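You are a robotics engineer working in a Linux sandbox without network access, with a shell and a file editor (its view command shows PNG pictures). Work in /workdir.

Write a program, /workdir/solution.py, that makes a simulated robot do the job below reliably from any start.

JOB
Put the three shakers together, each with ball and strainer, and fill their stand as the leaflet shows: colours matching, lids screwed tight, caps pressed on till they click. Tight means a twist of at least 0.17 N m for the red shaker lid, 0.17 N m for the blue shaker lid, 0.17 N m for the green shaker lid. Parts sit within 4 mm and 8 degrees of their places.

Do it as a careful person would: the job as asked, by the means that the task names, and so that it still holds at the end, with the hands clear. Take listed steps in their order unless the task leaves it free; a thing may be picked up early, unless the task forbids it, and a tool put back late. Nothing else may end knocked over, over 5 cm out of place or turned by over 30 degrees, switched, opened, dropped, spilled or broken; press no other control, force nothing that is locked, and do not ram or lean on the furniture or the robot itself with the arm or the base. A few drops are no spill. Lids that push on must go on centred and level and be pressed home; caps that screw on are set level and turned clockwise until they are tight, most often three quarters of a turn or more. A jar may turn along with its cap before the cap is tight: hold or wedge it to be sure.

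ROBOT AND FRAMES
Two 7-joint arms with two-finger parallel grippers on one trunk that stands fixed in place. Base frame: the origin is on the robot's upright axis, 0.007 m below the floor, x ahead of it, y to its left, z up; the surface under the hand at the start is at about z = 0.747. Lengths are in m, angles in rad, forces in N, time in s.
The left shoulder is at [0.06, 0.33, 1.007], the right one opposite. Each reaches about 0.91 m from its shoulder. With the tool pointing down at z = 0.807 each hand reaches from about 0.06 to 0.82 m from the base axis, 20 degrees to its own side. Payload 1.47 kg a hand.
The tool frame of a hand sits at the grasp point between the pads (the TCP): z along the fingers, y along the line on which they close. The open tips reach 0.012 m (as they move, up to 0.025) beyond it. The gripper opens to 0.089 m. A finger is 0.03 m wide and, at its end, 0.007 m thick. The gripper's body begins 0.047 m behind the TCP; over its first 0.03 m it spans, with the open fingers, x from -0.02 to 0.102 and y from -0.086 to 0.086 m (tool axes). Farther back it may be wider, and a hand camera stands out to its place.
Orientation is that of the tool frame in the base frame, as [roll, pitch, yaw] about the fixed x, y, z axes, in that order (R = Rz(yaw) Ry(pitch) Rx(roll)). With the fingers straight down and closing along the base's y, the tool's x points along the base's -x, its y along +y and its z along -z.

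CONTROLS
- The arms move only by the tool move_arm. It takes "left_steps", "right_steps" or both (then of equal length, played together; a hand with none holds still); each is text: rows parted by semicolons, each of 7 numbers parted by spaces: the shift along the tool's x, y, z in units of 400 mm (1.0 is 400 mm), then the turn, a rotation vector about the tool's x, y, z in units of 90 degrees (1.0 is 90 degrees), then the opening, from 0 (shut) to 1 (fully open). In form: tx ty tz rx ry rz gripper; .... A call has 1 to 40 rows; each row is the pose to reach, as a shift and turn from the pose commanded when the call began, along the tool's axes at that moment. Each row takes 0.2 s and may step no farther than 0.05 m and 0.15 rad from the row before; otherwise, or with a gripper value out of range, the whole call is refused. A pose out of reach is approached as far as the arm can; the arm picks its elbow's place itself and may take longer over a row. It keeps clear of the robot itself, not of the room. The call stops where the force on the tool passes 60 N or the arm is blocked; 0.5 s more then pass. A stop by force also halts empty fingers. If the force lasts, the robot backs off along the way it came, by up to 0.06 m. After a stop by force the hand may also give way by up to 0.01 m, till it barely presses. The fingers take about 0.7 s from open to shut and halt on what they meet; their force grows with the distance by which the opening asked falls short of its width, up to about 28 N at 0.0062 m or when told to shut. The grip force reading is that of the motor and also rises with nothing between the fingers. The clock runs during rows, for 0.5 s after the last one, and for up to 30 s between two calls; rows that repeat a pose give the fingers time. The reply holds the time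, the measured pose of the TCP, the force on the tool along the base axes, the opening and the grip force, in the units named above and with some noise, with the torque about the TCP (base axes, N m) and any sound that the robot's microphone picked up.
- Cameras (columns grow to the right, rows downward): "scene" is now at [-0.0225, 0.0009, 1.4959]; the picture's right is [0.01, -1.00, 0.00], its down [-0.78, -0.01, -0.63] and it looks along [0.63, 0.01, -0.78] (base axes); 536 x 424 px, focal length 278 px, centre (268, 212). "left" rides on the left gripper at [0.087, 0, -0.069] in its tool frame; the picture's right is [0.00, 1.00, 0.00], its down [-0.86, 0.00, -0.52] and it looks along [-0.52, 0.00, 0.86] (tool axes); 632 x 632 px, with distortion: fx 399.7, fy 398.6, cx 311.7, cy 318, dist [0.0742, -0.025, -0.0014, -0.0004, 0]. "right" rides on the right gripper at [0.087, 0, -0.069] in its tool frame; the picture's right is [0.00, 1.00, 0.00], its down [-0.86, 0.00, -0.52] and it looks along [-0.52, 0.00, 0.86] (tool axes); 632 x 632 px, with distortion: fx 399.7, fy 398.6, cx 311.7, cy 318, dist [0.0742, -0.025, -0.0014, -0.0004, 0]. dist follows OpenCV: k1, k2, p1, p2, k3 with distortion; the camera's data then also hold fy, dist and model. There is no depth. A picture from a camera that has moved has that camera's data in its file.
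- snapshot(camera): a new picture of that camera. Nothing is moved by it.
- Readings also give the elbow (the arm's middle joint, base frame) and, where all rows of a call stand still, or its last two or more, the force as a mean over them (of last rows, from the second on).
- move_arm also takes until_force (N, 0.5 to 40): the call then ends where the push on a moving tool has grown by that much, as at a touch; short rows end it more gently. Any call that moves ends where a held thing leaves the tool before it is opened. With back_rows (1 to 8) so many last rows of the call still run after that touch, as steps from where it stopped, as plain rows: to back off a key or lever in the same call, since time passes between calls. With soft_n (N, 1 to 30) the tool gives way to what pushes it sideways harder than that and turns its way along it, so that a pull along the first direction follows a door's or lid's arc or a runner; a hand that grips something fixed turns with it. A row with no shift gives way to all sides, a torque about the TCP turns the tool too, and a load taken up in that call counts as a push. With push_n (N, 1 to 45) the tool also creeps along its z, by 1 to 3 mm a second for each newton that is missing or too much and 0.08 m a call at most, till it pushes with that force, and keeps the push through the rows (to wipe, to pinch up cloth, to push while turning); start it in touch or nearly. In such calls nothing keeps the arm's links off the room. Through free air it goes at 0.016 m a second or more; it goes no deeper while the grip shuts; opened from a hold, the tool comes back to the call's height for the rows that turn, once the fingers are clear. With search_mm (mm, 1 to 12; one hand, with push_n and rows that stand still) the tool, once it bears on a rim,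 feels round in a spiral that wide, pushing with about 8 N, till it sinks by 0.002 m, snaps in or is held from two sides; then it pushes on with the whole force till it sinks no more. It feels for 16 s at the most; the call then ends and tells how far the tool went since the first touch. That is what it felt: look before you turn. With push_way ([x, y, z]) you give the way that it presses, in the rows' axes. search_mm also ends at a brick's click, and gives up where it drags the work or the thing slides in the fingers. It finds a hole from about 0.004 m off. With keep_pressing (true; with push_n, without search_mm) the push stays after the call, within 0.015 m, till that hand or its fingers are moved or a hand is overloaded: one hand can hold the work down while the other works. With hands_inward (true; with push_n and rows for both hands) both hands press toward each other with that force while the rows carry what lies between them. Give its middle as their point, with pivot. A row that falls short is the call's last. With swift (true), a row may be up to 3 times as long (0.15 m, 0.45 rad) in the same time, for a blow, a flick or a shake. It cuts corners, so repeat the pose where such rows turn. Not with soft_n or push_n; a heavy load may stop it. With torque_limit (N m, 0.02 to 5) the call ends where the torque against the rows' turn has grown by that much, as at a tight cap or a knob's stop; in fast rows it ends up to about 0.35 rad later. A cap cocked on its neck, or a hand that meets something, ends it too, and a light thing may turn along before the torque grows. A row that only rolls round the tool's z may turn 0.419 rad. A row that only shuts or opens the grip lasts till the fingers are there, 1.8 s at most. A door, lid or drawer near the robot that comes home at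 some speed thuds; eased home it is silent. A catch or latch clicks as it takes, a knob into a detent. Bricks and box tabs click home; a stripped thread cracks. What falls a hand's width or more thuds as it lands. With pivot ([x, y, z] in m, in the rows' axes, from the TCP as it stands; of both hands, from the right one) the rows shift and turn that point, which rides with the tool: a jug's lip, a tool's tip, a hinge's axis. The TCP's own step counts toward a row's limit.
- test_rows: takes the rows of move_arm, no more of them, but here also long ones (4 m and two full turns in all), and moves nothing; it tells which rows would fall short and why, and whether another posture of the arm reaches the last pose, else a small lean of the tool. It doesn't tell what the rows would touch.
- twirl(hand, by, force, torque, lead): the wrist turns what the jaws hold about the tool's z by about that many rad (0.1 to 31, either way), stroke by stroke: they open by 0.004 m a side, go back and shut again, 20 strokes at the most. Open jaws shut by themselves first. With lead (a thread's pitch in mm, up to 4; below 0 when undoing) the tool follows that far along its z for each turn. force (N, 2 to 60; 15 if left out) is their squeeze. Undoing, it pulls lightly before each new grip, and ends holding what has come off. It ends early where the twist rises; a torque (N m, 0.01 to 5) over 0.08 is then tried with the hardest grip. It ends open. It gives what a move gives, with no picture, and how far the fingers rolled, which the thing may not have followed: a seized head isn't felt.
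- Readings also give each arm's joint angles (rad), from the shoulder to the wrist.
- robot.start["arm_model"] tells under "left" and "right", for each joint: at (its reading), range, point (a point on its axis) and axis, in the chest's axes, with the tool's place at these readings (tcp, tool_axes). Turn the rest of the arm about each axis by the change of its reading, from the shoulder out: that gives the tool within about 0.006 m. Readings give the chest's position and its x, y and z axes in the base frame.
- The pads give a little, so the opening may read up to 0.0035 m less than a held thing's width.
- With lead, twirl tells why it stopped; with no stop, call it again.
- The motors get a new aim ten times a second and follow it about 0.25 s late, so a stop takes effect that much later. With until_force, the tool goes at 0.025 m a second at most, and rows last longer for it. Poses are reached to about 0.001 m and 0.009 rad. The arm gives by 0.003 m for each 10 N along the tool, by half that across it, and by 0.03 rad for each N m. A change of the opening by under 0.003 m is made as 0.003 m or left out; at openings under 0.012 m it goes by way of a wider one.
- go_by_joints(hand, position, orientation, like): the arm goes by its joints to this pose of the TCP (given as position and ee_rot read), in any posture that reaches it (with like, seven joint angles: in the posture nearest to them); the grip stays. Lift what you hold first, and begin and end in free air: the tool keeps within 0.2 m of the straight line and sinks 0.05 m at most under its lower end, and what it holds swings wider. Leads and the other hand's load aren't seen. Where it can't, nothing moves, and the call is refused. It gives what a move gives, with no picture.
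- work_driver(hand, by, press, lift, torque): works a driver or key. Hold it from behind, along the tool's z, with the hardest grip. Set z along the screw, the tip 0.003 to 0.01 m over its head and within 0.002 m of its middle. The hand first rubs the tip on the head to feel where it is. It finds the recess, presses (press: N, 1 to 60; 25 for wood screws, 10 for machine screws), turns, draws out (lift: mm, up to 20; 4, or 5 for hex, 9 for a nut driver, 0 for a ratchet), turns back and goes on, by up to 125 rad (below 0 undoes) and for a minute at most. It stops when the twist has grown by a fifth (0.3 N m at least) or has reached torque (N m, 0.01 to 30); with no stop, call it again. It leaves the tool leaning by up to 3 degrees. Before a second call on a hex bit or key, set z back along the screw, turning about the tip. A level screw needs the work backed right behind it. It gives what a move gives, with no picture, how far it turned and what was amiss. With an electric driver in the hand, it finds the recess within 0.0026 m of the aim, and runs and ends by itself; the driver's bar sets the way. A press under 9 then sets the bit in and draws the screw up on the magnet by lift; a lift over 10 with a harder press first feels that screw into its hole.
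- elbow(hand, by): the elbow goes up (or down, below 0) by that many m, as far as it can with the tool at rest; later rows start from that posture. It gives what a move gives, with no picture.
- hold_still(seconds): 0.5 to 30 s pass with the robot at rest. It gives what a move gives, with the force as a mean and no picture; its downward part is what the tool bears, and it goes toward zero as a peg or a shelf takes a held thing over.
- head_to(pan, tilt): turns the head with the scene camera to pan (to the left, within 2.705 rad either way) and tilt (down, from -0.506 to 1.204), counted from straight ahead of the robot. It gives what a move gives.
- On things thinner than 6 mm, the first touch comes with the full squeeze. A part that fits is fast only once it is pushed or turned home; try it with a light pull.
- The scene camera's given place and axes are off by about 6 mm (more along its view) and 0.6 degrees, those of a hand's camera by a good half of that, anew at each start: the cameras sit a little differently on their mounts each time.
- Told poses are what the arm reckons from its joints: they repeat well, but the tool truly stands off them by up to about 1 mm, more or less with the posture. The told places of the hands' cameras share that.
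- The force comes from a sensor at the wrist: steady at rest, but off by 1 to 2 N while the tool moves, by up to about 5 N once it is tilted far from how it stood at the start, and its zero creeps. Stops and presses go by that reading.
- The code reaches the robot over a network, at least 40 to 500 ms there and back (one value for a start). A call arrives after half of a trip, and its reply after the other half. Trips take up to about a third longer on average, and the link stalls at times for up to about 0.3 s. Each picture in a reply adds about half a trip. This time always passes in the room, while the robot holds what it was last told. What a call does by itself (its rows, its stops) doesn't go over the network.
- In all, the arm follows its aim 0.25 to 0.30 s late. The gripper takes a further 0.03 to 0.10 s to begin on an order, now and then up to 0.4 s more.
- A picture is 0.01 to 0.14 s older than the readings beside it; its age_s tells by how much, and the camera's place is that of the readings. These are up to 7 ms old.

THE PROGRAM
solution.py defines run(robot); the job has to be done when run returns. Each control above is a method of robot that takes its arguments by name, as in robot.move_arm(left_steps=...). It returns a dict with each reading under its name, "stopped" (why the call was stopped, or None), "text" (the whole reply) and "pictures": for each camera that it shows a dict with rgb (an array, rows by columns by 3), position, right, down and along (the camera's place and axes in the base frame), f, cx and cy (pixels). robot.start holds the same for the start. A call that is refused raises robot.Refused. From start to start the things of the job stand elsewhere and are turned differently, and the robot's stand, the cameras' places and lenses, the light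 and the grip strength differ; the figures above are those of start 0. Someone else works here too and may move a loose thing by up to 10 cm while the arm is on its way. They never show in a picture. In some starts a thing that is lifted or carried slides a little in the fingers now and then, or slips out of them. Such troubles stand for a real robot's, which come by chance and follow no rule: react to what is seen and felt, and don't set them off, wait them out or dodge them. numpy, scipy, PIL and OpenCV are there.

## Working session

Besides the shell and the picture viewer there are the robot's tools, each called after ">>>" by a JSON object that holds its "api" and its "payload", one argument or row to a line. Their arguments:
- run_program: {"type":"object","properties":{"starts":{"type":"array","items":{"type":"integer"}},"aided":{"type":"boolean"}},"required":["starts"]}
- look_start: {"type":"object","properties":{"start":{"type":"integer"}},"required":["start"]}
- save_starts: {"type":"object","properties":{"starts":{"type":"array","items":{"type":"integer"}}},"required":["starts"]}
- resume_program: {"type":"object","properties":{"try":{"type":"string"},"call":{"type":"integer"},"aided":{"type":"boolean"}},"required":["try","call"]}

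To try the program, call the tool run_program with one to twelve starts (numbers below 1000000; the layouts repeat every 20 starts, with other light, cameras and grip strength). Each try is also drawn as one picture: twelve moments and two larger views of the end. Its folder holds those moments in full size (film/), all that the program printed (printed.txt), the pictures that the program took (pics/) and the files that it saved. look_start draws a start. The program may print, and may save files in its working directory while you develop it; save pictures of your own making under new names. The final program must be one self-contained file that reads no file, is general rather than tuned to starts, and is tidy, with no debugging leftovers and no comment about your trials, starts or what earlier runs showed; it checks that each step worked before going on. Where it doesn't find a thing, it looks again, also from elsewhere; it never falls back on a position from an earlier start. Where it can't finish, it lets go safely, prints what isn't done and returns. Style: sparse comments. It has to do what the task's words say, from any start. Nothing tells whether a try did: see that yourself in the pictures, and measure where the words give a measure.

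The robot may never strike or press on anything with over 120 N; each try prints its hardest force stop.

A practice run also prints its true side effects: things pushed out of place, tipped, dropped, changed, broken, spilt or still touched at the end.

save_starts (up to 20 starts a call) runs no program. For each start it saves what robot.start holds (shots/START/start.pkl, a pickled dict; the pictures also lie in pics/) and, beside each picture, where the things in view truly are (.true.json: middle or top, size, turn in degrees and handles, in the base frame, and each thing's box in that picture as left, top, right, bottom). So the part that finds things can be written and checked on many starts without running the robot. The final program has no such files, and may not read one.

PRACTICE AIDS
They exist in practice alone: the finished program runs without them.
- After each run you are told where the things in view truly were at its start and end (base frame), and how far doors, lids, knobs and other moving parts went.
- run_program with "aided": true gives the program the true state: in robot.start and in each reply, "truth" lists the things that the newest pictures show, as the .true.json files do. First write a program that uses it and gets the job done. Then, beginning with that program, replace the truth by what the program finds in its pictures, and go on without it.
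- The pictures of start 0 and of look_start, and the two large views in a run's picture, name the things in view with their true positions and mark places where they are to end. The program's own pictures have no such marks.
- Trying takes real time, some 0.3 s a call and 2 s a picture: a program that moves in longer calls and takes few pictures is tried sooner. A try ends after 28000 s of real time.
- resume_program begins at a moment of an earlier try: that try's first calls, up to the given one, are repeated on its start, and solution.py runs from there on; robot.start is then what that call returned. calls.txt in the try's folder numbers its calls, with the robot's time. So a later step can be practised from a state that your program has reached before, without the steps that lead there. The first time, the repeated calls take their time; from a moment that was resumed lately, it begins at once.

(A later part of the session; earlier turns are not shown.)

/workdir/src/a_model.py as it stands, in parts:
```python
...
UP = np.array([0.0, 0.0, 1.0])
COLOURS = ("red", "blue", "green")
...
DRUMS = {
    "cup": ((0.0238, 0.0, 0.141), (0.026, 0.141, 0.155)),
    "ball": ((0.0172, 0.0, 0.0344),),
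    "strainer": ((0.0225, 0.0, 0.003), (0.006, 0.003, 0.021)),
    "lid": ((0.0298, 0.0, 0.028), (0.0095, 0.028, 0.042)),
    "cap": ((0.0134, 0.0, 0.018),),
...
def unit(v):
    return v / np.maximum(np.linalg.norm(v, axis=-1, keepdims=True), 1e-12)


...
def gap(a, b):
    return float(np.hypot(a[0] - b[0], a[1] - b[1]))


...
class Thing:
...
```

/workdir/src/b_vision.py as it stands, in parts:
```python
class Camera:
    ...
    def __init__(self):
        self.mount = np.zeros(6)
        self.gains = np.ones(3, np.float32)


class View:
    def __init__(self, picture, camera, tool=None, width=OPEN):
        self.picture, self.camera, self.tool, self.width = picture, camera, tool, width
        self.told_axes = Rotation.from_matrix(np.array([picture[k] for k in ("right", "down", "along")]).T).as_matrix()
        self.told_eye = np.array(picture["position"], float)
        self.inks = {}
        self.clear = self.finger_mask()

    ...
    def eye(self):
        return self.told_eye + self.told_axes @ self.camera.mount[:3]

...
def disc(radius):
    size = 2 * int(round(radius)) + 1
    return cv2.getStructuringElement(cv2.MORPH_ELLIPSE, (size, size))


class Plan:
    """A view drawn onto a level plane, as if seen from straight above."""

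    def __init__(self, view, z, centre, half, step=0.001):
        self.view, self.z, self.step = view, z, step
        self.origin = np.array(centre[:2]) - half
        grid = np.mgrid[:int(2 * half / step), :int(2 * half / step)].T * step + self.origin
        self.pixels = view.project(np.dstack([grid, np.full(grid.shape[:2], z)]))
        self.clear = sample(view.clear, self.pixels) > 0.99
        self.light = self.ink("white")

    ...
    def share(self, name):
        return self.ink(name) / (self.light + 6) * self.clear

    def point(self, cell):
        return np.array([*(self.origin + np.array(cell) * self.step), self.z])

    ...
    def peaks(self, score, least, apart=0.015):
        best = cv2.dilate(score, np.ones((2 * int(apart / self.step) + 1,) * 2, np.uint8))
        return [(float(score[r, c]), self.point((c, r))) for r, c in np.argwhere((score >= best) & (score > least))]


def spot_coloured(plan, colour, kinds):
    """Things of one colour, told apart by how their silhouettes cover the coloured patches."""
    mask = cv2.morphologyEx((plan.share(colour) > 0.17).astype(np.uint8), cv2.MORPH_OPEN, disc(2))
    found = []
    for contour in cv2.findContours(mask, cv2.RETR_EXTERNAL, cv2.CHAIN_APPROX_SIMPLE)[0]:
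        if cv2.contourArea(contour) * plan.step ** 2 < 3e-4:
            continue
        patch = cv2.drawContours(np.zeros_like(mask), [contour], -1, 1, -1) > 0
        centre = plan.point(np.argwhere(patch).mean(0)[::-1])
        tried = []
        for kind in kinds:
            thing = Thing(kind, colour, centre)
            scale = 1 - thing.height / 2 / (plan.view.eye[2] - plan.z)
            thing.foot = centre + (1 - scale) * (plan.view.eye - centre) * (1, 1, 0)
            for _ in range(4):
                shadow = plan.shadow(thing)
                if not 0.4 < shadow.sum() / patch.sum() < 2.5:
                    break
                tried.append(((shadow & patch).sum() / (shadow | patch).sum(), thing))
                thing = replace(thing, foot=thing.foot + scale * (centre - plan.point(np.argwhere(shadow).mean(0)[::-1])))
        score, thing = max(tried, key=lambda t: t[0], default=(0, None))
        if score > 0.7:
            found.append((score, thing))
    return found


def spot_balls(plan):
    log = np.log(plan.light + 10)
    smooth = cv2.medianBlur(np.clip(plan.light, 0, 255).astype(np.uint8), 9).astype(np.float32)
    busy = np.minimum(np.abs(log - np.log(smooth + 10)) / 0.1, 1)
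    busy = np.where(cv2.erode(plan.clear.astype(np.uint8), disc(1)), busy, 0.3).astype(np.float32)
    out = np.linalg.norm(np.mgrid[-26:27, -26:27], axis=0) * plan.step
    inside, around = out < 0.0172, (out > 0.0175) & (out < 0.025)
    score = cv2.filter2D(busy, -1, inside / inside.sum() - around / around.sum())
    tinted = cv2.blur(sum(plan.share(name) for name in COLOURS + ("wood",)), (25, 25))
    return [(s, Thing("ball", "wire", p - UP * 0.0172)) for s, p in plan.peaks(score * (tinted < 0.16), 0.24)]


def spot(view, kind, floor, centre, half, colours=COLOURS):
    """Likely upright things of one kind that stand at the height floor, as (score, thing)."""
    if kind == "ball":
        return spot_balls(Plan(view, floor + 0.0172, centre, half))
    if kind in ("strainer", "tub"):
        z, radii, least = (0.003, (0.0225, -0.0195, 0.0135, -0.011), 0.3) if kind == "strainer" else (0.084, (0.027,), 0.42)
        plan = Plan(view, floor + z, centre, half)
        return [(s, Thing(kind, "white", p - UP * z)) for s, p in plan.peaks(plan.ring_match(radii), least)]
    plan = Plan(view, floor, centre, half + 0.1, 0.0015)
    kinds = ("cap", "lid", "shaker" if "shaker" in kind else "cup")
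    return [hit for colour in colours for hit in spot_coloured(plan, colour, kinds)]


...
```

>>> {"api": "run_program", "payload": {
  "starts": [24,28,30,32,33,35,38,39],
  "aided": true
}}

```text
start 24: the program ran to its end; ended at 76 s after 45 calls; force stops 0; side effects: none; picture: runs/013_start24/film.png
truly, at the start (base frame, m): shaker stand middle [0.743, 0.136, 0.762], turned -96.0 degrees; red shaker cup middle [0.542, 0.298, 0.824], turned -86.0 degrees; whisk ball middle [0.772, 0.46, 0.764], turned -122.0 degrees; strainer middle [0.623, 0.43, 0.757], turned 43.0 degrees; blue shaker cup middle [0.619, 0.106, 0.824], turned 95.0 degrees; whisk ball middle [0.639, 0.351, 0.764], turned -168.0 degrees; strainer middle [0.493, 0.002, 0.757], turned -34.0 degrees; green shaker cup middle [0.685, 0.522, 0.824], turned -101.0 degrees; whisk ball middle [0.805, 0.376, 0.764], turned 64.0 degrees; strainer middle [0.58, 0.188, 0.757], turned 57.0 degrees; whey tub middle [0.497, -0.249, 0.788], turned 145.0 degrees; red shaker lid middle [0.711, -0.126, 0.767], turned 74.0 degrees; red spout cap middle [0.547, 0.113, 0.756], turned 36.0 degrees; blue shaker lid middle [0.495, -0.1, 0.767], turned -51.0 degrees; blue spout cap middle [0.633, -0.273, 0.756], turned 115.0 degrees; green shaker lid middle [0.605, -0.119, 0.767], turned 142.0 degrees
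truly, at the end (base frame, m): shaker stand middle [0.743, 0.136, 0.762], turned -96.0 degrees; red shaker cup middle [0.542, 0.298, 0.824], turned -86.0 degrees; whisk ball middle [0.772, 0.46, 0.764], turned -122.0 degrees; strainer middle [0.623, 0.43, 0.757], turned 43.0 degrees; blue shaker cup middle [0.619, 0.106, 0.824], turned 95.0 degrees; whisk ball middle [0.639, 0.351, 0.764], turned -168.0 degrees; strainer middle [0.493, 0.002, 0.757], turned -34.0 degrees; green shaker cup middle [0.685, 0.522, 0.824], turned -101.0 degrees; whisk ball middle [0.805, 0.376, 0.764], turned 64.0 degrees; strainer middle [0.58, 0.188, 0.757], turned 57.0 degrees; whey tub middle [0.497, -0.249, 0.788], turned 145.0 degrees; red shaker lid middle [0.711, -0.126, 0.767], turned 74.0 degrees; red spout cap middle [0.547, 0.113, 0.756], turned 36.0 degrees; blue shaker lid middle [0.495, -0.1, 0.767], turned -51.0 degrees; blue spout cap middle [0.633, -0.273, 0.756], turned 115.0 degrees; green shaker lid middle [0.605, -0.119, 0.767], turned 142.0 degrees
-3.141
3.14
[0.22 0.38 0.43]
[0.35 0.45 0.4 ]

start 28: the program ran to its end; ended at 85 s after 45 calls; force stops 0; side effects: none; picture: runs/013_start28/film.png
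truly, at the start (base frame, m): shaker stand middle [0.627, -0.135, 0.766], turned -96.0 degrees; red shaker cup middle [0.512, -0.022, 0.827], turned 96.0 degrees; whisk ball middle [0.818, 0.129, 0.767], turned -167.0 degrees; strainer middle [0.516, 0.073, 0.76], turned -83.0 degrees; blue shaker cup middle [0.512, 0.163, 0.827], turned -148.0 degrees; whisk ball middle [0.426, 0.074, 0.767], turned 25.0 degrees; strainer middle [0.385, -0.129, 0.76], turned -50.0 degrees; green shaker cup middle [0.59, 0.246, 0.827], turned -176.0 degrees; whisk ball middle [0.763, 0.052, 0.767], turned -62.0 degrees; strainer middle [0.406, -0.232, 0.76], turned 63.0 degrees; whey tub middle [0.505, -0.102, 0.792], turned 78.0 degrees; red shaker lid middle [0.456, -0.537, 0.771], turned 4.0 degrees; red spout cap middle [0.568, -0.478, 0.759], turned 39.0 degrees; blue shaker lid middle [0.495, -0.362, 0.771], turned -24.0 degrees; blue spout cap middle [0.32, -0.345, 0.759], turned 156.0 degrees; green shaker lid middle [0.602, -0.395, 0.771], turned 96.0 degrees
truly, at the end (base frame, m): shaker stand middle [0.627, -0.135, 0.766], turned -96.0 degrees; red shaker cup middle [0.512, -0.022, 0.827], turned 96.0 degrees; whisk ball middle [0.818, 0.129, 0.767], turned -167.0 degrees; strainer middle [0.516, 0.073, 0.76], turned -83.0 degrees; blue shaker cup middle [0.512, 0.163, 0.827], turned -148.0 degrees; whisk ball middle [0.426, 0.074, 0.767], turned 25.0 degrees; strainer middle [0.385, -0.129, 0.76], turned -50.0 degrees; green shaker cup middle [0.59, 0.246, 0.827], turned -176.0 degrees; whisk ball middle [0.763, 0.052, 0.767], turned -62.0 degrees; strainer middle [0.406, -0.232, 0.76], turned 63.0 degrees; whey tub middle [0.505, -0.102, 0.792], turned 78.0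 degrees; red shaker lid middle [0.456, -0.537, 0.771], turned 4.0 degrees; red spout cap middle [0.568, -0.478, 0.759], turned 39.0 degrees; blue shaker lid middle [0.495, -0.362, 0.771], turned -24.0 degrees; blue spout cap middle [0.32, -0.345, 0.759], turned 156.0 degrees; green shaker lid middle [0.602, -0.395, 0.771], turned 96.0 degrees
-3.1419999999999995
-3.143185307179586
[0.43 0.56 0.36]
[0.29 0.42 0.46]

start 30: the program ran to its end; ended at 79 s after 45 calls; force stops 0; side effects: none; picture: runs/013_start30/film.png
truly, at the start (base frame, m): shaker stand middle [0.724, 0.069, 0.751], turned -86.0 degrees; red shaker cup middle [0.6, 0.273, 0.813], turned -174.0 degrees; whisk ball middle [0.606, 0.394, 0.752], turned 3.0 degrees; strainer middle [0.463, -0.024, 0.746], turned 12.0 degrees; blue shaker cup middle [0.498, 0.397, 0.813], turned -135.0 degrees; whisk ball middle [0.477, 0.253, 0.752], turned 34.0 degrees; strainer middle [0.577, 0.2, 0.746], turned -74.0 degrees; green shaker cup middle [0.688, 0.337, 0.813], turned 47.0 degrees; whisk ball middle [0.542, 0.032, 0.752], turned -125.0 degrees; strainer middle [0.596, -0.04, 0.746], turned -25.0 degrees; whey tub middle [0.472, -0.298, 0.777], turned 48.0 degrees; red shaker lid middle [0.566, -0.198, 0.756], turned 85.0 degrees; red spout cap middle [0.599, 0.119, 0.744], turned -10.0 degrees; blue shaker lid middle [0.629, -0.312, 0.756], turned -85.0 degrees; blue spout cap middle [0.725, -0.314, 0.744], turned 124.0 degrees; green shaker lid middle [0.708, -0.195, 0.756], turned 14.0 degrees
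truly, at the end (base frame, m): shaker stand middle [0.724, 0.069, 0.751], turned -86.0 degrees; red shaker cup middle [0.6, 0.273, 0.813], turned -174.0 degrees; whisk ball middle [0.606, 0.394, 0.752], turned 3.0 degrees; strainer middle [0.463, -0.024, 0.746], turned 12.0 degrees; blue shaker cup middle [0.498, 0.397, 0.813], turned -135.0 degrees; whisk ball middle [0.477, 0.253, 0.752], turned 34.0 degrees; strainer middle [0.577, 0.2, 0.746], turned -74.0 degrees; green shaker cup middle [0.688, 0.337, 0.813], turned 47.0 degrees; whisk ball middle [0.542, 0.032, 0.752], turned -125.0 degrees; strainer middle [0.596, -0.04, 0.746], turned -25.0 degrees; whey tub middle [0.472, -0.298, 0.777], turned 48.0 degrees; red shaker lid middle [0.566, -0.198, 0.756], turned 85.0 degrees; red spout cap middle [0.599, 0.119, 0.744], turned -10.0 degrees; blue shaker lid middle [0.629, -0.312, 0.756], turned -85.0 degrees; blue spout cap middle [0.725, -0.314, 0.744], turned 124.0 degrees; green shaker lid middle [0.708, -0.195, 0.756], turned 14.0 degrees
-3.14
3.14
[0.31 0.49 0.19]
[0.19 0.43 0.3 ]

start 32: the program ran to its end; ended at 76 s after 45 calls; force stops 0; side effects: none; picture: runs/013_start32/film.png
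truly, at the start (base frame, m): shaker stand middle [0.782, 0.051, 0.759], turned -97.0 degrees; red shaker cup middle [0.925, 0.301, 0.82], turned 7.0 degrees; strainer middle [0.634, 0.216, 0.753], turned -78.0 degrees; blue shaker cup middle [0.557, 0.25, 0.82], turned 105.0 degrees; whisk ball middle [0.587, 0.421, 0.76], turned 8.0 degrees; strainer middle [0.616, 0.07, 0.753], turned -100.0 degrees; green shaker cup middle [0.725, 0.322, 0.82], turned -29.0 degrees; whisk ball middle [0.523, 0.076, 0.76], turned 52.0 degrees; strainer middle [0.535, -0.172, 0.753], turned 46.0 degrees; whey tub middle [0.621, -0.369, 0.785], turned -6.0 degrees; red shaker lid middle [0.701, -0.281, 0.764], turned -77.0 degrees; red spout cap middle [0.526, -0.027, 0.752], turned -5.0 degrees; blue shaker lid middle [0.624, -0.154, 0.764], turned 67.0 degrees; blue spout cap middle [0.6, -0.251, 0.752], turned 84.0 degrees; green shaker lid middle [0.72, -0.184, 0.764], turned 53.0 degrees; green spout cap middle [0.588, -0.025, 0.752], turned -144.0 degrees
truly, at the end (base frame, m): shaker stand middle [0.782, 0.051, 0.759], turned -97.0 degrees; red shaker cup middle [0.925, 0.301, 0.82], turned 7.0 degrees; whisk ball middle [0.647, 0.283, 0.76], turned 10.0 degrees; strainer middle [0.634, 0.216, 0.753], turned -78.0 degrees; blue shaker cup middle [0.557, 0.25, 0.82], turned 105.0 degrees; whisk ball middle [0.587, 0.421, 0.76], turned 8.0 degrees; strainer middle [0.616, 0.07, 0.753], turned -100.0 degrees; green shaker cup middle [0.725, 0.322, 0.82], turned -29.0 degrees; whisk ball middle [0.523, 0.076, 0.76], turned 52.0 degrees; strainer middle [0.535, -0.172, 0.753], turned 46.0 degrees; whey tub middle [0.621, -0.369, 0.785], turned -6.0 degrees; red shaker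 lid middle [0.701, -0.281, 0.764], turned -77.0 degrees; red spout cap middle [0.526, -0.027, 0.752], turned -5.0 degrees; blue shaker lid middle [0.624, -0.154, 0.764], turned 67.0 degrees; blue spout cap middle [0.6, -0.251, 0.752], turned 84.0 degrees; green shaker lid middle [0.72, -0.184, 0.764], turned 53.0 degrees
-3.143185307179586
3.14
[0.48 0.44 0.22]
[0.47 0.47 0.39]

start 33: the program ran to its end; ended at 96 s after 45 calls; force stops 0; side effects: none; picture: runs/013_start33/film.png
truly, at the start (base frame, m): shaker stand middle [0.684, 0.158, 0.761], turned -89.0 degrees; red shaker cup middle [0.801, 0.467, 0.822], turned 84.0 degrees; whisk ball middle [0.443, 0.193, 0.762], turned -122.0 degrees; strainer middle [0.526, 0.319, 0.755], turned -152.0 degrees; blue shaker cup middle [0.878, 0.29, 0.822], turned 78.0 degrees; whisk ball middle [0.575, 0.236, 0.762], turned -85.0 degrees; strainer middle [0.613, 0.474, 0.755], turned 150.0 degrees; green shaker cup middle [0.444, 0.546, 0.822], turned -112.0 degrees; whisk ball middle [0.524, 0.529, 0.762], turned -132.0 degrees; strainer middle [0.572, -0.069, 0.755], turned -114.0 degrees; whey tub middle [0.492, -0.02, 0.787], turned 9.0 degrees; red shaker lid middle [0.53, -0.191, 0.766], turned 109.0 degrees; red spout cap middle [0.472, 0.11, 0.754], turned -97.0 degrees; blue shaker lid middle [0.564, 0.117, 0.766], turned -115.0 degrees; blue spout cap middle [0.451, -0.167, 0.754], turned -158.0 degrees; green shaker lid middle [0.689, -0.184, 0.766], turned 11.0 degrees
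truly, at the end (base frame, m): shaker stand middle [0.684, 0.158, 0.761], turned -89.0 degrees; red shaker cup middle [0.801, 0.467, 0.822], turned 84.0 degrees; whisk ball middle [0.443, 0.193, 0.762], turned -122.0 degrees; strainer middle [0.526, 0.319, 0.755], turned -152.0 degrees; blue shaker cup middle [0.878, 0.29, 0.822], turned 78.0 degrees; whisk ball middle [0.575, 0.236, 0.762], turned -85.0 degrees; strainer middle [0.613, 0.474, 0.755], turned 150.0 degrees; green shaker cup middle [0.444, 0.546, 0.822], turned -112.0 degrees; whisk ball middle [0.524, 0.529, 0.762], turned -132.0 degrees; strainer middle [0.572, -0.069, 0.755], turned -114.0 degrees; whey tub middle [0.492, -0.02, 0.787], turned 9.0 degrees; red shaker lid middle [0.53, -0.191, 0.766], turned 109.0 degrees; red spout cap middle [0.472, 0.11, 0.754], turned -97.0 degrees; blue shaker lid middle [0.564, 0.117, 0.766], turned -115.0 degrees; blue spout cap middle [0.451, -0.167, 0.754], turned -158.0 degrees; green shaker lid middle [0.689, -0.184, 0.766], turned 11.0 degrees
-3.142185307179586
3.139
[0.44 0.4  0.44]
[0.49 0.54 0.38]

start 35: the program ran to its end; ended at 82 s after 45 calls; force stops 0; side effects: none; picture: runs/013_start35/film.png
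truly, at the start (base frame, m): shaker stand middle [0.742, 0.277, 0.765], turned 6.0 degrees; red shaker cup middle [0.412, 0.405, 0.826], turned -78.0 degrees; whisk ball middle [0.678, 0.479, 0.766], turned 97.0 degrees; strainer middle [0.473, -0.135, 0.759], turned 99.0 degrees; blue shaker cup middle [0.54, 0.435, 0.826], turned 27.0 degrees; whisk ball middle [0.699, 0.182, 0.766], turned -135.0 degrees; strainer middle [0.458, -0.031, 0.759], turned -12.0 degrees; green shaker cup middle [0.487, 0.311, 0.826], turned 84.0 degrees; whisk ball middle [0.439, 0.047, 0.766], turned 158.0 degrees; strainer middle [0.528, -0.244, 0.759], turned 175.0 degrees; whey tub middle [0.62, 0.144, 0.791], turned 158.0 degrees; red shaker lid middle [0.576, -0.1, 0.77], turned -74.0 degrees; red spout cap middle [0.473, 0.21, 0.758], turned -41.0 degrees; blue shaker lid middle [0.691, 0.028, 0.77], turned -69.0 degrees; blue spout cap middle [0.517, 0.063, 0.758], turned 26.0 degrees; green shaker lid middle [0.683, -0.131, 0.77], turned 119.0 degrees
truly, at the end (base frame, m): shaker stand middle [0.742, 0.277, 0.765], turned 6.0 degrees; red shaker cup middle [0.412, 0.405, 0.826], turned -78.0 degrees; whisk ball middle [0.678, 0.479, 0.766], turned 97.0 degrees; strainer middle [0.473, -0.135, 0.759], turned 99.0 degrees; blue shaker cup middle [0.54, 0.435, 0.826], turned 27.0 degrees; whisk ball middle [0.699, 0.182, 0.766], turned -135.0 degrees; strainer middle [0.458, -0.031, 0.759], turned -12.0 degrees; green shaker cup middle [0.487, 0.311, 0.826], turned 84.0 degrees; whisk ball middle [0.439, 0.047, 0.766], turned 158.0 degrees; strainer middle [0.528, -0.244, 0.759], turned 175.0 degrees; whey tub middle [0.62, 0.144, 0.791], turned 158.0 degrees; red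 shaker lid middle [0.576, -0.1, 0.77], turned -74.0 degrees; red spout cap middle [0.473, 0.21, 0.758], turned -41.0 degrees; blue shaker lid middle [0.691, 0.028, 0.77], turned -69.0 degrees; blue spout cap middle [0.517, 0.063, 0.758], turned 26.0 degrees; green shaker lid middle [0.683, -0.131, 0.77], turned 119.0 degrees
-3.141
3.143185307179586
[0.18 0.28 0.41]
[0.18 0.45 0.51]

start 38: the program ran to its end; ended at 86 s after 45 calls; force stops 0; side effects: none; picture: runs/013_start38/film.png
truly, at the start (base frame, m): shaker stand middle [0.803, 0.063, 0.755], turned 171.0 degrees; red shaker cup middle [0.734, 0.193, 0.817], turned 10.0 degrees; whisk ball middle [0.495, 0.094, 0.756], turned 99.0 degrees; strainer middle [0.536, 0.193, 0.75], turned -57.0 degrees; blue shaker cup middle [0.888, 0.183, 0.817], turned -163.0 degrees; whisk ball middle [0.561, 0.016, 0.756], turned 168.0 degrees; strainer middle [0.701, -0.038, 0.75], turned 103.0 degrees; green shaker cup middle [0.749, 0.313, 0.817], turned 91.0 degrees; whisk ball middle [0.53, 0.326, 0.756], turned 86.0 degrees; strainer middle [0.457, -0.091, 0.75], turned 68.0 degrees; whey tub middle [0.504, -0.366, 0.781], turned 175.0 degrees; red shaker lid middle [0.605, -0.36, 0.76], turned -68.0 degrees; red spout cap middle [0.578, -0.27, 0.748], turned 41.0 degrees; blue shaker lid middle [0.598, -0.176, 0.76], turned 2.0 degrees; blue spout cap middle [0.556, -0.435, 0.748], turned 29.0 degrees; green shaker lid middle [0.477, -0.448, 0.76], turned -154.0 degrees
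truly, at the end (base frame, m): shaker stand middle [0.803, 0.063, 0.755], turned 171.0 degrees; red shaker cup middle [0.734, 0.193, 0.817], turned 10.0 degrees; whisk ball middle [0.495, 0.094, 0.756], turned 99.0 degrees; strainer middle [0.536, 0.193, 0.75], turned -57.0 degrees; blue shaker cup middle [0.888, 0.183, 0.817], turned -163.0 degrees; whisk ball middle [0.561, 0.016, 0.756], turned 168.0 degrees; strainer middle [0.701, -0.038, 0.75], turned 103.0 degrees; green shaker cup middle [0.749, 0.313, 0.817], turned 91.0 degrees; whisk ball middle [0.53, 0.326, 0.756], turned 86.0 degrees; strainer middle [0.457, -0.091, 0.75], turned 68.0 degrees; whey tub middle [0.504, -0.366, 0.781], turned 175.0 degrees; red shaker lid middle [0.605, -0.36, 0.76], turned -68.0 degrees; red spout cap middle [0.578, -0.27, 0.748], turned 41.0 degrees; blue shaker lid middle [0.598, -0.176, 0.76], turned 2.0 degrees; blue spout cap middle [0.556, -0.435, 0.748], turned 29.0 degrees; green shaker lid middle [0.477, -0.448, 0.76], turned -154.0 degrees
-3.1411853071795868
3.14
[0.4  0.61 0.35]
[0.22 0.3  0.45]

start 39: the program ran to its end; ended at 88 s after 45 calls; force stops 0; side effects: none; picture: runs/013_start39/film.png
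truly, at the start (base frame, m): shaker stand middle [0.651, 0.031, 0.75], turned 176.0 degrees; red shaker cup middle [0.473, 0.202, 0.812], turned 38.0 degrees; whisk ball middle [0.486, -0.066, 0.751], turned 72.0 degrees; strainer middle [0.421, -0.078, 0.745], turned -82.0 degrees; blue shaker cup middle [0.59, 0.339, 0.812], turned 107.0 degrees; whisk ball middle [0.616, 0.209, 0.751], turned 149.0 degrees; strainer middle [0.593, 0.135, 0.745], turned -73.0 degrees; green shaker cup middle [0.567, -0.153, 0.812], turned -16.0 degrees; whisk ball middle [0.367, 0.275, 0.751], turned -42.0 degrees; strainer middle [0.574, -0.271, 0.745], turned 111.0 degrees; whey tub middle [0.33, -0.309, 0.776], turned -103.0 degrees; red shaker lid middle [0.566, -0.512, 0.755], turned -142.0 degrees; red spout cap middle [0.396, -0.328, 0.743], turned 172.0 degrees; blue shaker lid middle [0.338, -0.466, 0.755], turned -141.0 degrees; blue spout cap middle [0.4, -0.255, 0.743], turned 44.0 degrees; green shaker lid middle [0.546, -0.386, 0.755], turned 172.0 degrees
truly, at the end (base frame, m): shaker stand middle [0.651, 0.031, 0.75], turned 176.0 degrees; red shaker cup middle [0.473, 0.202, 0.812], turned 38.0 degrees; whisk ball middle [0.486, -0.066, 0.751], turned 72.0 degrees; strainer middle [0.421, -0.078, 0.745], turned -82.0 degrees; blue shaker cup middle [0.59, 0.339, 0.812], turned 107.0 degrees; whisk ball middle [0.616, 0.209, 0.751], turned 149.0 degrees; strainer middle [0.593, 0.135, 0.745], turned -73.0 degrees; green shaker cup middle [0.567, -0.153, 0.812], turned -16.0 degrees; whisk ball middle [0.367, 0.275, 0.751], turned -42.0 degrees; strainer middle [0.574, -0.271, 0.745], turned 111.0 degrees; whey tub middle [0.33, -0.309, 0.776], turned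 -103.0 degrees; red shaker lid middle [0.566, -0.512, 0.755], turned -142.0 degrees; red spout cap middle [0.396, -0.328, 0.743], turned 172.0 degrees; blue shaker lid middle [0.338, -0.466, 0.755], turned -141.0 degrees; blue spout cap middle [0.4, -0.255, 0.743], turned 44.0 degrees; green shaker lid middle [0.546, -0.386, 0.755], turned 172.0 degrees
-3.143185307179586
3.14
[0.29 0.4  0.33]
[0.28 0.52 0.34]
```

```bash
cd /workdir && for s in 24 28 30 32 33 35 38 39; do d=data/sv$((s+100)); mkdir -p $d; cp runs/013_start$s/pics/* runs/013_start$s/log.json $d/; done
python3 - <<'EOF'
b=open('/workdir/src/b_vision.py').read()
b=b.replace('''    def __init__(self, view, z, centre, half, step=0.001):
        self.view, self.z, self.step = view, z, step
        self.origin = np.array(centre[:2]) - half
        grid = np.mgrid[:int(2 * half / step), :int(2 * half / step)].T * step + self.origin
''','''    def __init__(self, view, z, centre, half, step=0.001, stretch=np.eye(2)):
        self.view, self.z, self.step, self.stretch = view, z, step, stretch
        self.origin = np.array(centre[:2]) - stretch @ (half, half)
        grid = np.mgrid[:int(2 * half / step), :int(2 * half / step)].T @ (step * stretch) + self.origin
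''')
b=b.replace("self.origin + np.array(cell) * self.step","self.origin + self.stretch @ cell * self.step")
b=b.replace('''    mask = cv2.morphologyEx((plan.share(colour) > 0.17).astype(np.uint8), cv2.MORPH_OPEN, disc(2))
    found = []
    for contour in cv2.findContours(mask, cv2.RETR_EXTERNAL, cv2.CHAIN_APPROX_SIMPLE)[0]:
''','''    share, found = plan.share(colour), []
    masks = [cv2.morphologyEx((share > least).astype(np.uint8), cv2.MORPH_OPEN, disc(2)) for least in (0.14, 0.24, 0.36)]
    for contour in (c for mask in masks for c in cv2.findContours(mask, cv2.RETR_EXTERNAL, cv2.CHAIN_APPROX_SIMPLE)[0]):
''').replace("np.zeros_like(mask), [contour]","np.zeros_like(masks[0]), [contour]")
b=b.replace('''            found.append((score, thing))
    return found
''','''            found.append((score, thing))
    return [(score, thing) for score, thing in found if not any(s > score and gap(t.foot, thing.foot) < 0.03 for s, t in found)]
''')
i=b.index('def spot_balls'); j=b.index('def spot(')
b=b[:i]+'''def spot_balls(view, floor, centre, half):
    """Round patches of fine bright wire with plain surroundings."""
    radius = DRUMS["ball"][0][0]
    slope = (centre[:2] - view.eye[:2]) / (view.eye[2] - floor - radius)
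    stretch = np.eye(2) + np.outer(unit(slope), unit(slope)) * (np.sqrt(1 + slope @ slope) - 1)
    plan = Plan(view, floor + radius, centre, half, stretch=stretch)
    grey, clear = np.clip(plan.light, 0, 255).astype(np.uint8), cv2.erode(plan.clear.astype(np.uint8), disc(1))
    ground = cv2.medianBlur(grey, 45) + np.float32(10)
    swing = (cv2.morphologyEx(grey, cv2.MORPH_CLOSE, disc(3)) - cv2.morphologyEx(grey, cv2.MORPH_OPEN, disc(3))) / ground
    busy = np.where(clear, np.clip(swing / 0.15 - 0.3, 0, 1), np.float32(0.4))
    glint = cv2.morphologyEx(grey, cv2.MORPH_TOPHAT, disc(3)) / ground * (grey + np.float32(10) > 1.04 * ground) * clear
    out = np.linalg.norm(np.mgrid[-26:27, -26:27], axis=0) * plan.step
    inside, around = (out < radius) * (0.3 + out / radius), (out > radius) & (out < radius + 0.007)
    score = cv2.filter2D(busy, -1, inside / inside.sum() - around / around.sum())
    score *= np.minimum(cv2.blur((glint > 0.08).astype(np.float32), (31, 31)) / 0.06, 1)
    score *= cv2.blur(sum(plan.share(name) for name in COLOURS + ("wood",)), (31, 31)) < 0.14
    return [(s, Thing("ball", "wire", p - UP * radius)) for s, p in plan.peaks(score, 0.35)]


'''+b[j:]
b=b.replace("return spot_balls(Plan(view, floor + 0.0172, centre, half))","return spot_balls(view, floor, centre, half)")
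open('/workdir/src/b_vision.py','w').write(b)
EOF
cd dev; (OMP_NUM_THREADS=1 python3 t4.py 124 128 130 132 0 21 22 23 & OMP_NUM_THREADS=1 python3 t4.py 133 135 138 139 25 26 27 29; wait)
```

```text
133 15s leaf[-12.  -.] .32 cup .71 cup .70 cup .60 lid .87 lid .88 lid .85 cap .86 cap .85 cap .82 tub .69 str .55 bal .40/.31 [(.31, [.6, -.57]), (.21, [.5, -.57])]
135 12s leaf[-11.  -2.] .34 cup .72 cup .77 cup .77/.23 lid .90/.43 lid .85 lid .87/.13 cap .82 cap .88 cap .87 tub .60 str .60 bal .42/.33 [(.33, [.56, -.63]), (np.float64(.23), [.66, -.62]), (.2, [.48, -.15])]
138 13s leaf[8. 2.] .48 cup .78/.18 cup .74 cup .78/.24 lid .87 lid .89/.24 lid .76/.37 cap .87 cap .80 cap .86 tub .61 str .56 bal .37/.19 [(.19, [.54, .17]), (np.float64(.13), [.65, .63]), (np.float64(.13), [.61, .63])]
139 13s leaf[  2. -11.] .48 cup .79 cup .83 cup .75/.14 lid .80/.58 lid .71/.27 lid .83/.14 cap .79 cap .79 cap .81/.11 tub .51 str .54 bal .26/.26 [(.26, [.59, .12]), (.2, [.59, -.28]), (.18, [.61, .13])]
25 9s leaf[-3.  8.] .35 !!!cup .61 cup .78 !!!cup .36/.23 lid .77/.37 lid .82/.13 lid .82/.14 cap .86 cap .73 cap .76 tub .70 str .58 bal .51/.30 [(.3, [.57, -.12]), (.28, [.53, .62]), (.23, [.53, .59])]
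26 10s leaf[-12.  -2.] .52 cup .77 cup .80/.14 cup .54/.17 lid .80 lid .80 lid .76 cap .84 cap .80 cap .80 tub .72 str .57 !!!bal .28/.28 [(.28, [.41, .27]), (.28, [.47, .69]), (np.float64(.28), [.85, .2]), (.28, [.47, .66])]
27 9s leaf[-5. 1.] .50 cup .74/.18 cup .76 !!!cup .46/.40 lid .84 lid .83/.43 lid .81/.39 cap .86 cap .82 cap .80 tub .50/.12 str .55 bal .49/.25 [(.25, [.59, -.63]), (.2, [.69, -.62]), (.19, [.5, -.04])]
29 10s leaf[-11.  -6.] .46 cup .73 cup .75/.38 cup .67 lid .82 lid .81/.35 lid .84/.40 cap .82 cap .80 cap .77 tub .71 str .44 bal .36/.28 [(.28, [.51, .67]), (.25, [.51, .64]), (.23, [.8, .11])]
124 17s leaf[-6.  5.] .32 cup .80/.15 cup .79/.29 !!!cup .59 lid .88/.15 lid .86/.40 lid .87/.45 cap .87 !!!cap .85/.13 cap .85 !!!tub .70/.11 str .50/.09 !!!bal .26/.22 [(np.float64(.45), [.64, .36]), (.26, [.51, -.61]), (np.float64(.22), [.8, .38]), (np.float64(.21), [.61, -.62]), (.18, [.49, .02])]
128 13s leaf[-3.  3.] .45 cup .72/.13 cup .79/.18 cup .81/.10 lid .65/.41 lid .84/.30 lid .85/.15 cap .81/.47 cap .74/.25 cap .82 tub .63 str .54 bal .39/.20 [(.2, [.53, .06]), (.18, [.47, .57]), (np.float64(.17), [.52, .57])]
130 13s leaf[-1. -9.] .48 cup .84 cup .77 cup .73/.14 lid .87/.14 lid .85 lid .81/.18 cap .88/.12 cap .81 cap .82 tub .67 str .56 bal .42/.29 [(.29, [.6, -.65]), (.28, [.51, -.64]), (.23, [.57, .21])]
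132 13s leaf[-2. -2.] .61 !!!cup .72 cup .84 cup .73/.23 lid .84 lid .88/.13 lid .83/.38 cap .86 cap .85 cap .87/.23 tub .60 str .58/.09 bal .40/.30 [(.3, [.66, .72]), (.3, [.53, -.65]), (.21, [.54, -.19])]
0 9s leaf[-.  3.] .48 cup .79 cup .59 !!!cup .30/.19 lid .80 lid .78 lid .84/.36 cap .83 cap .86 cap .85 tub .65 str .45/.11 bal .47/.27 [(.27, [.52, -.7]), (.26, [.45, .68]), (.23, [.62, -.69])]
21 9s leaf[-11.   2.] .48 cup .48 cup .48 cup .48 lid .86 lid .84 lid .85 cap .84 cap .88 cap .84 tub .66 str .44 !!!bal .35/.33 [(.38, [.81, .28]), (.18, [.66, -.53]), (np.float64(.06), [.54, .34])]
22 10s leaf[-4.  7.] .23 cup .80 cup .63 cup .54 lid .82/.37 lid .86 lid .81 cap .80 cap .85 cap .81 tub .64 str .48 bal .34/.23 [(.23, [.62, -.65]), (.2, [.52, -.65]), (.19, [.53, .73])]
23 11s leaf[-6. 11.] .38 cup .48 !!!cup .73/.36 cup .68/.52 lid .77 lid .80/.39 lid .82/.12 cap .83 cap .76 cap .69 tub .69 str .60 bal .53/.25 [(.25, [.45, .6]), (.23, [.57, .15]), (.21, [1.09, -.31])]
```

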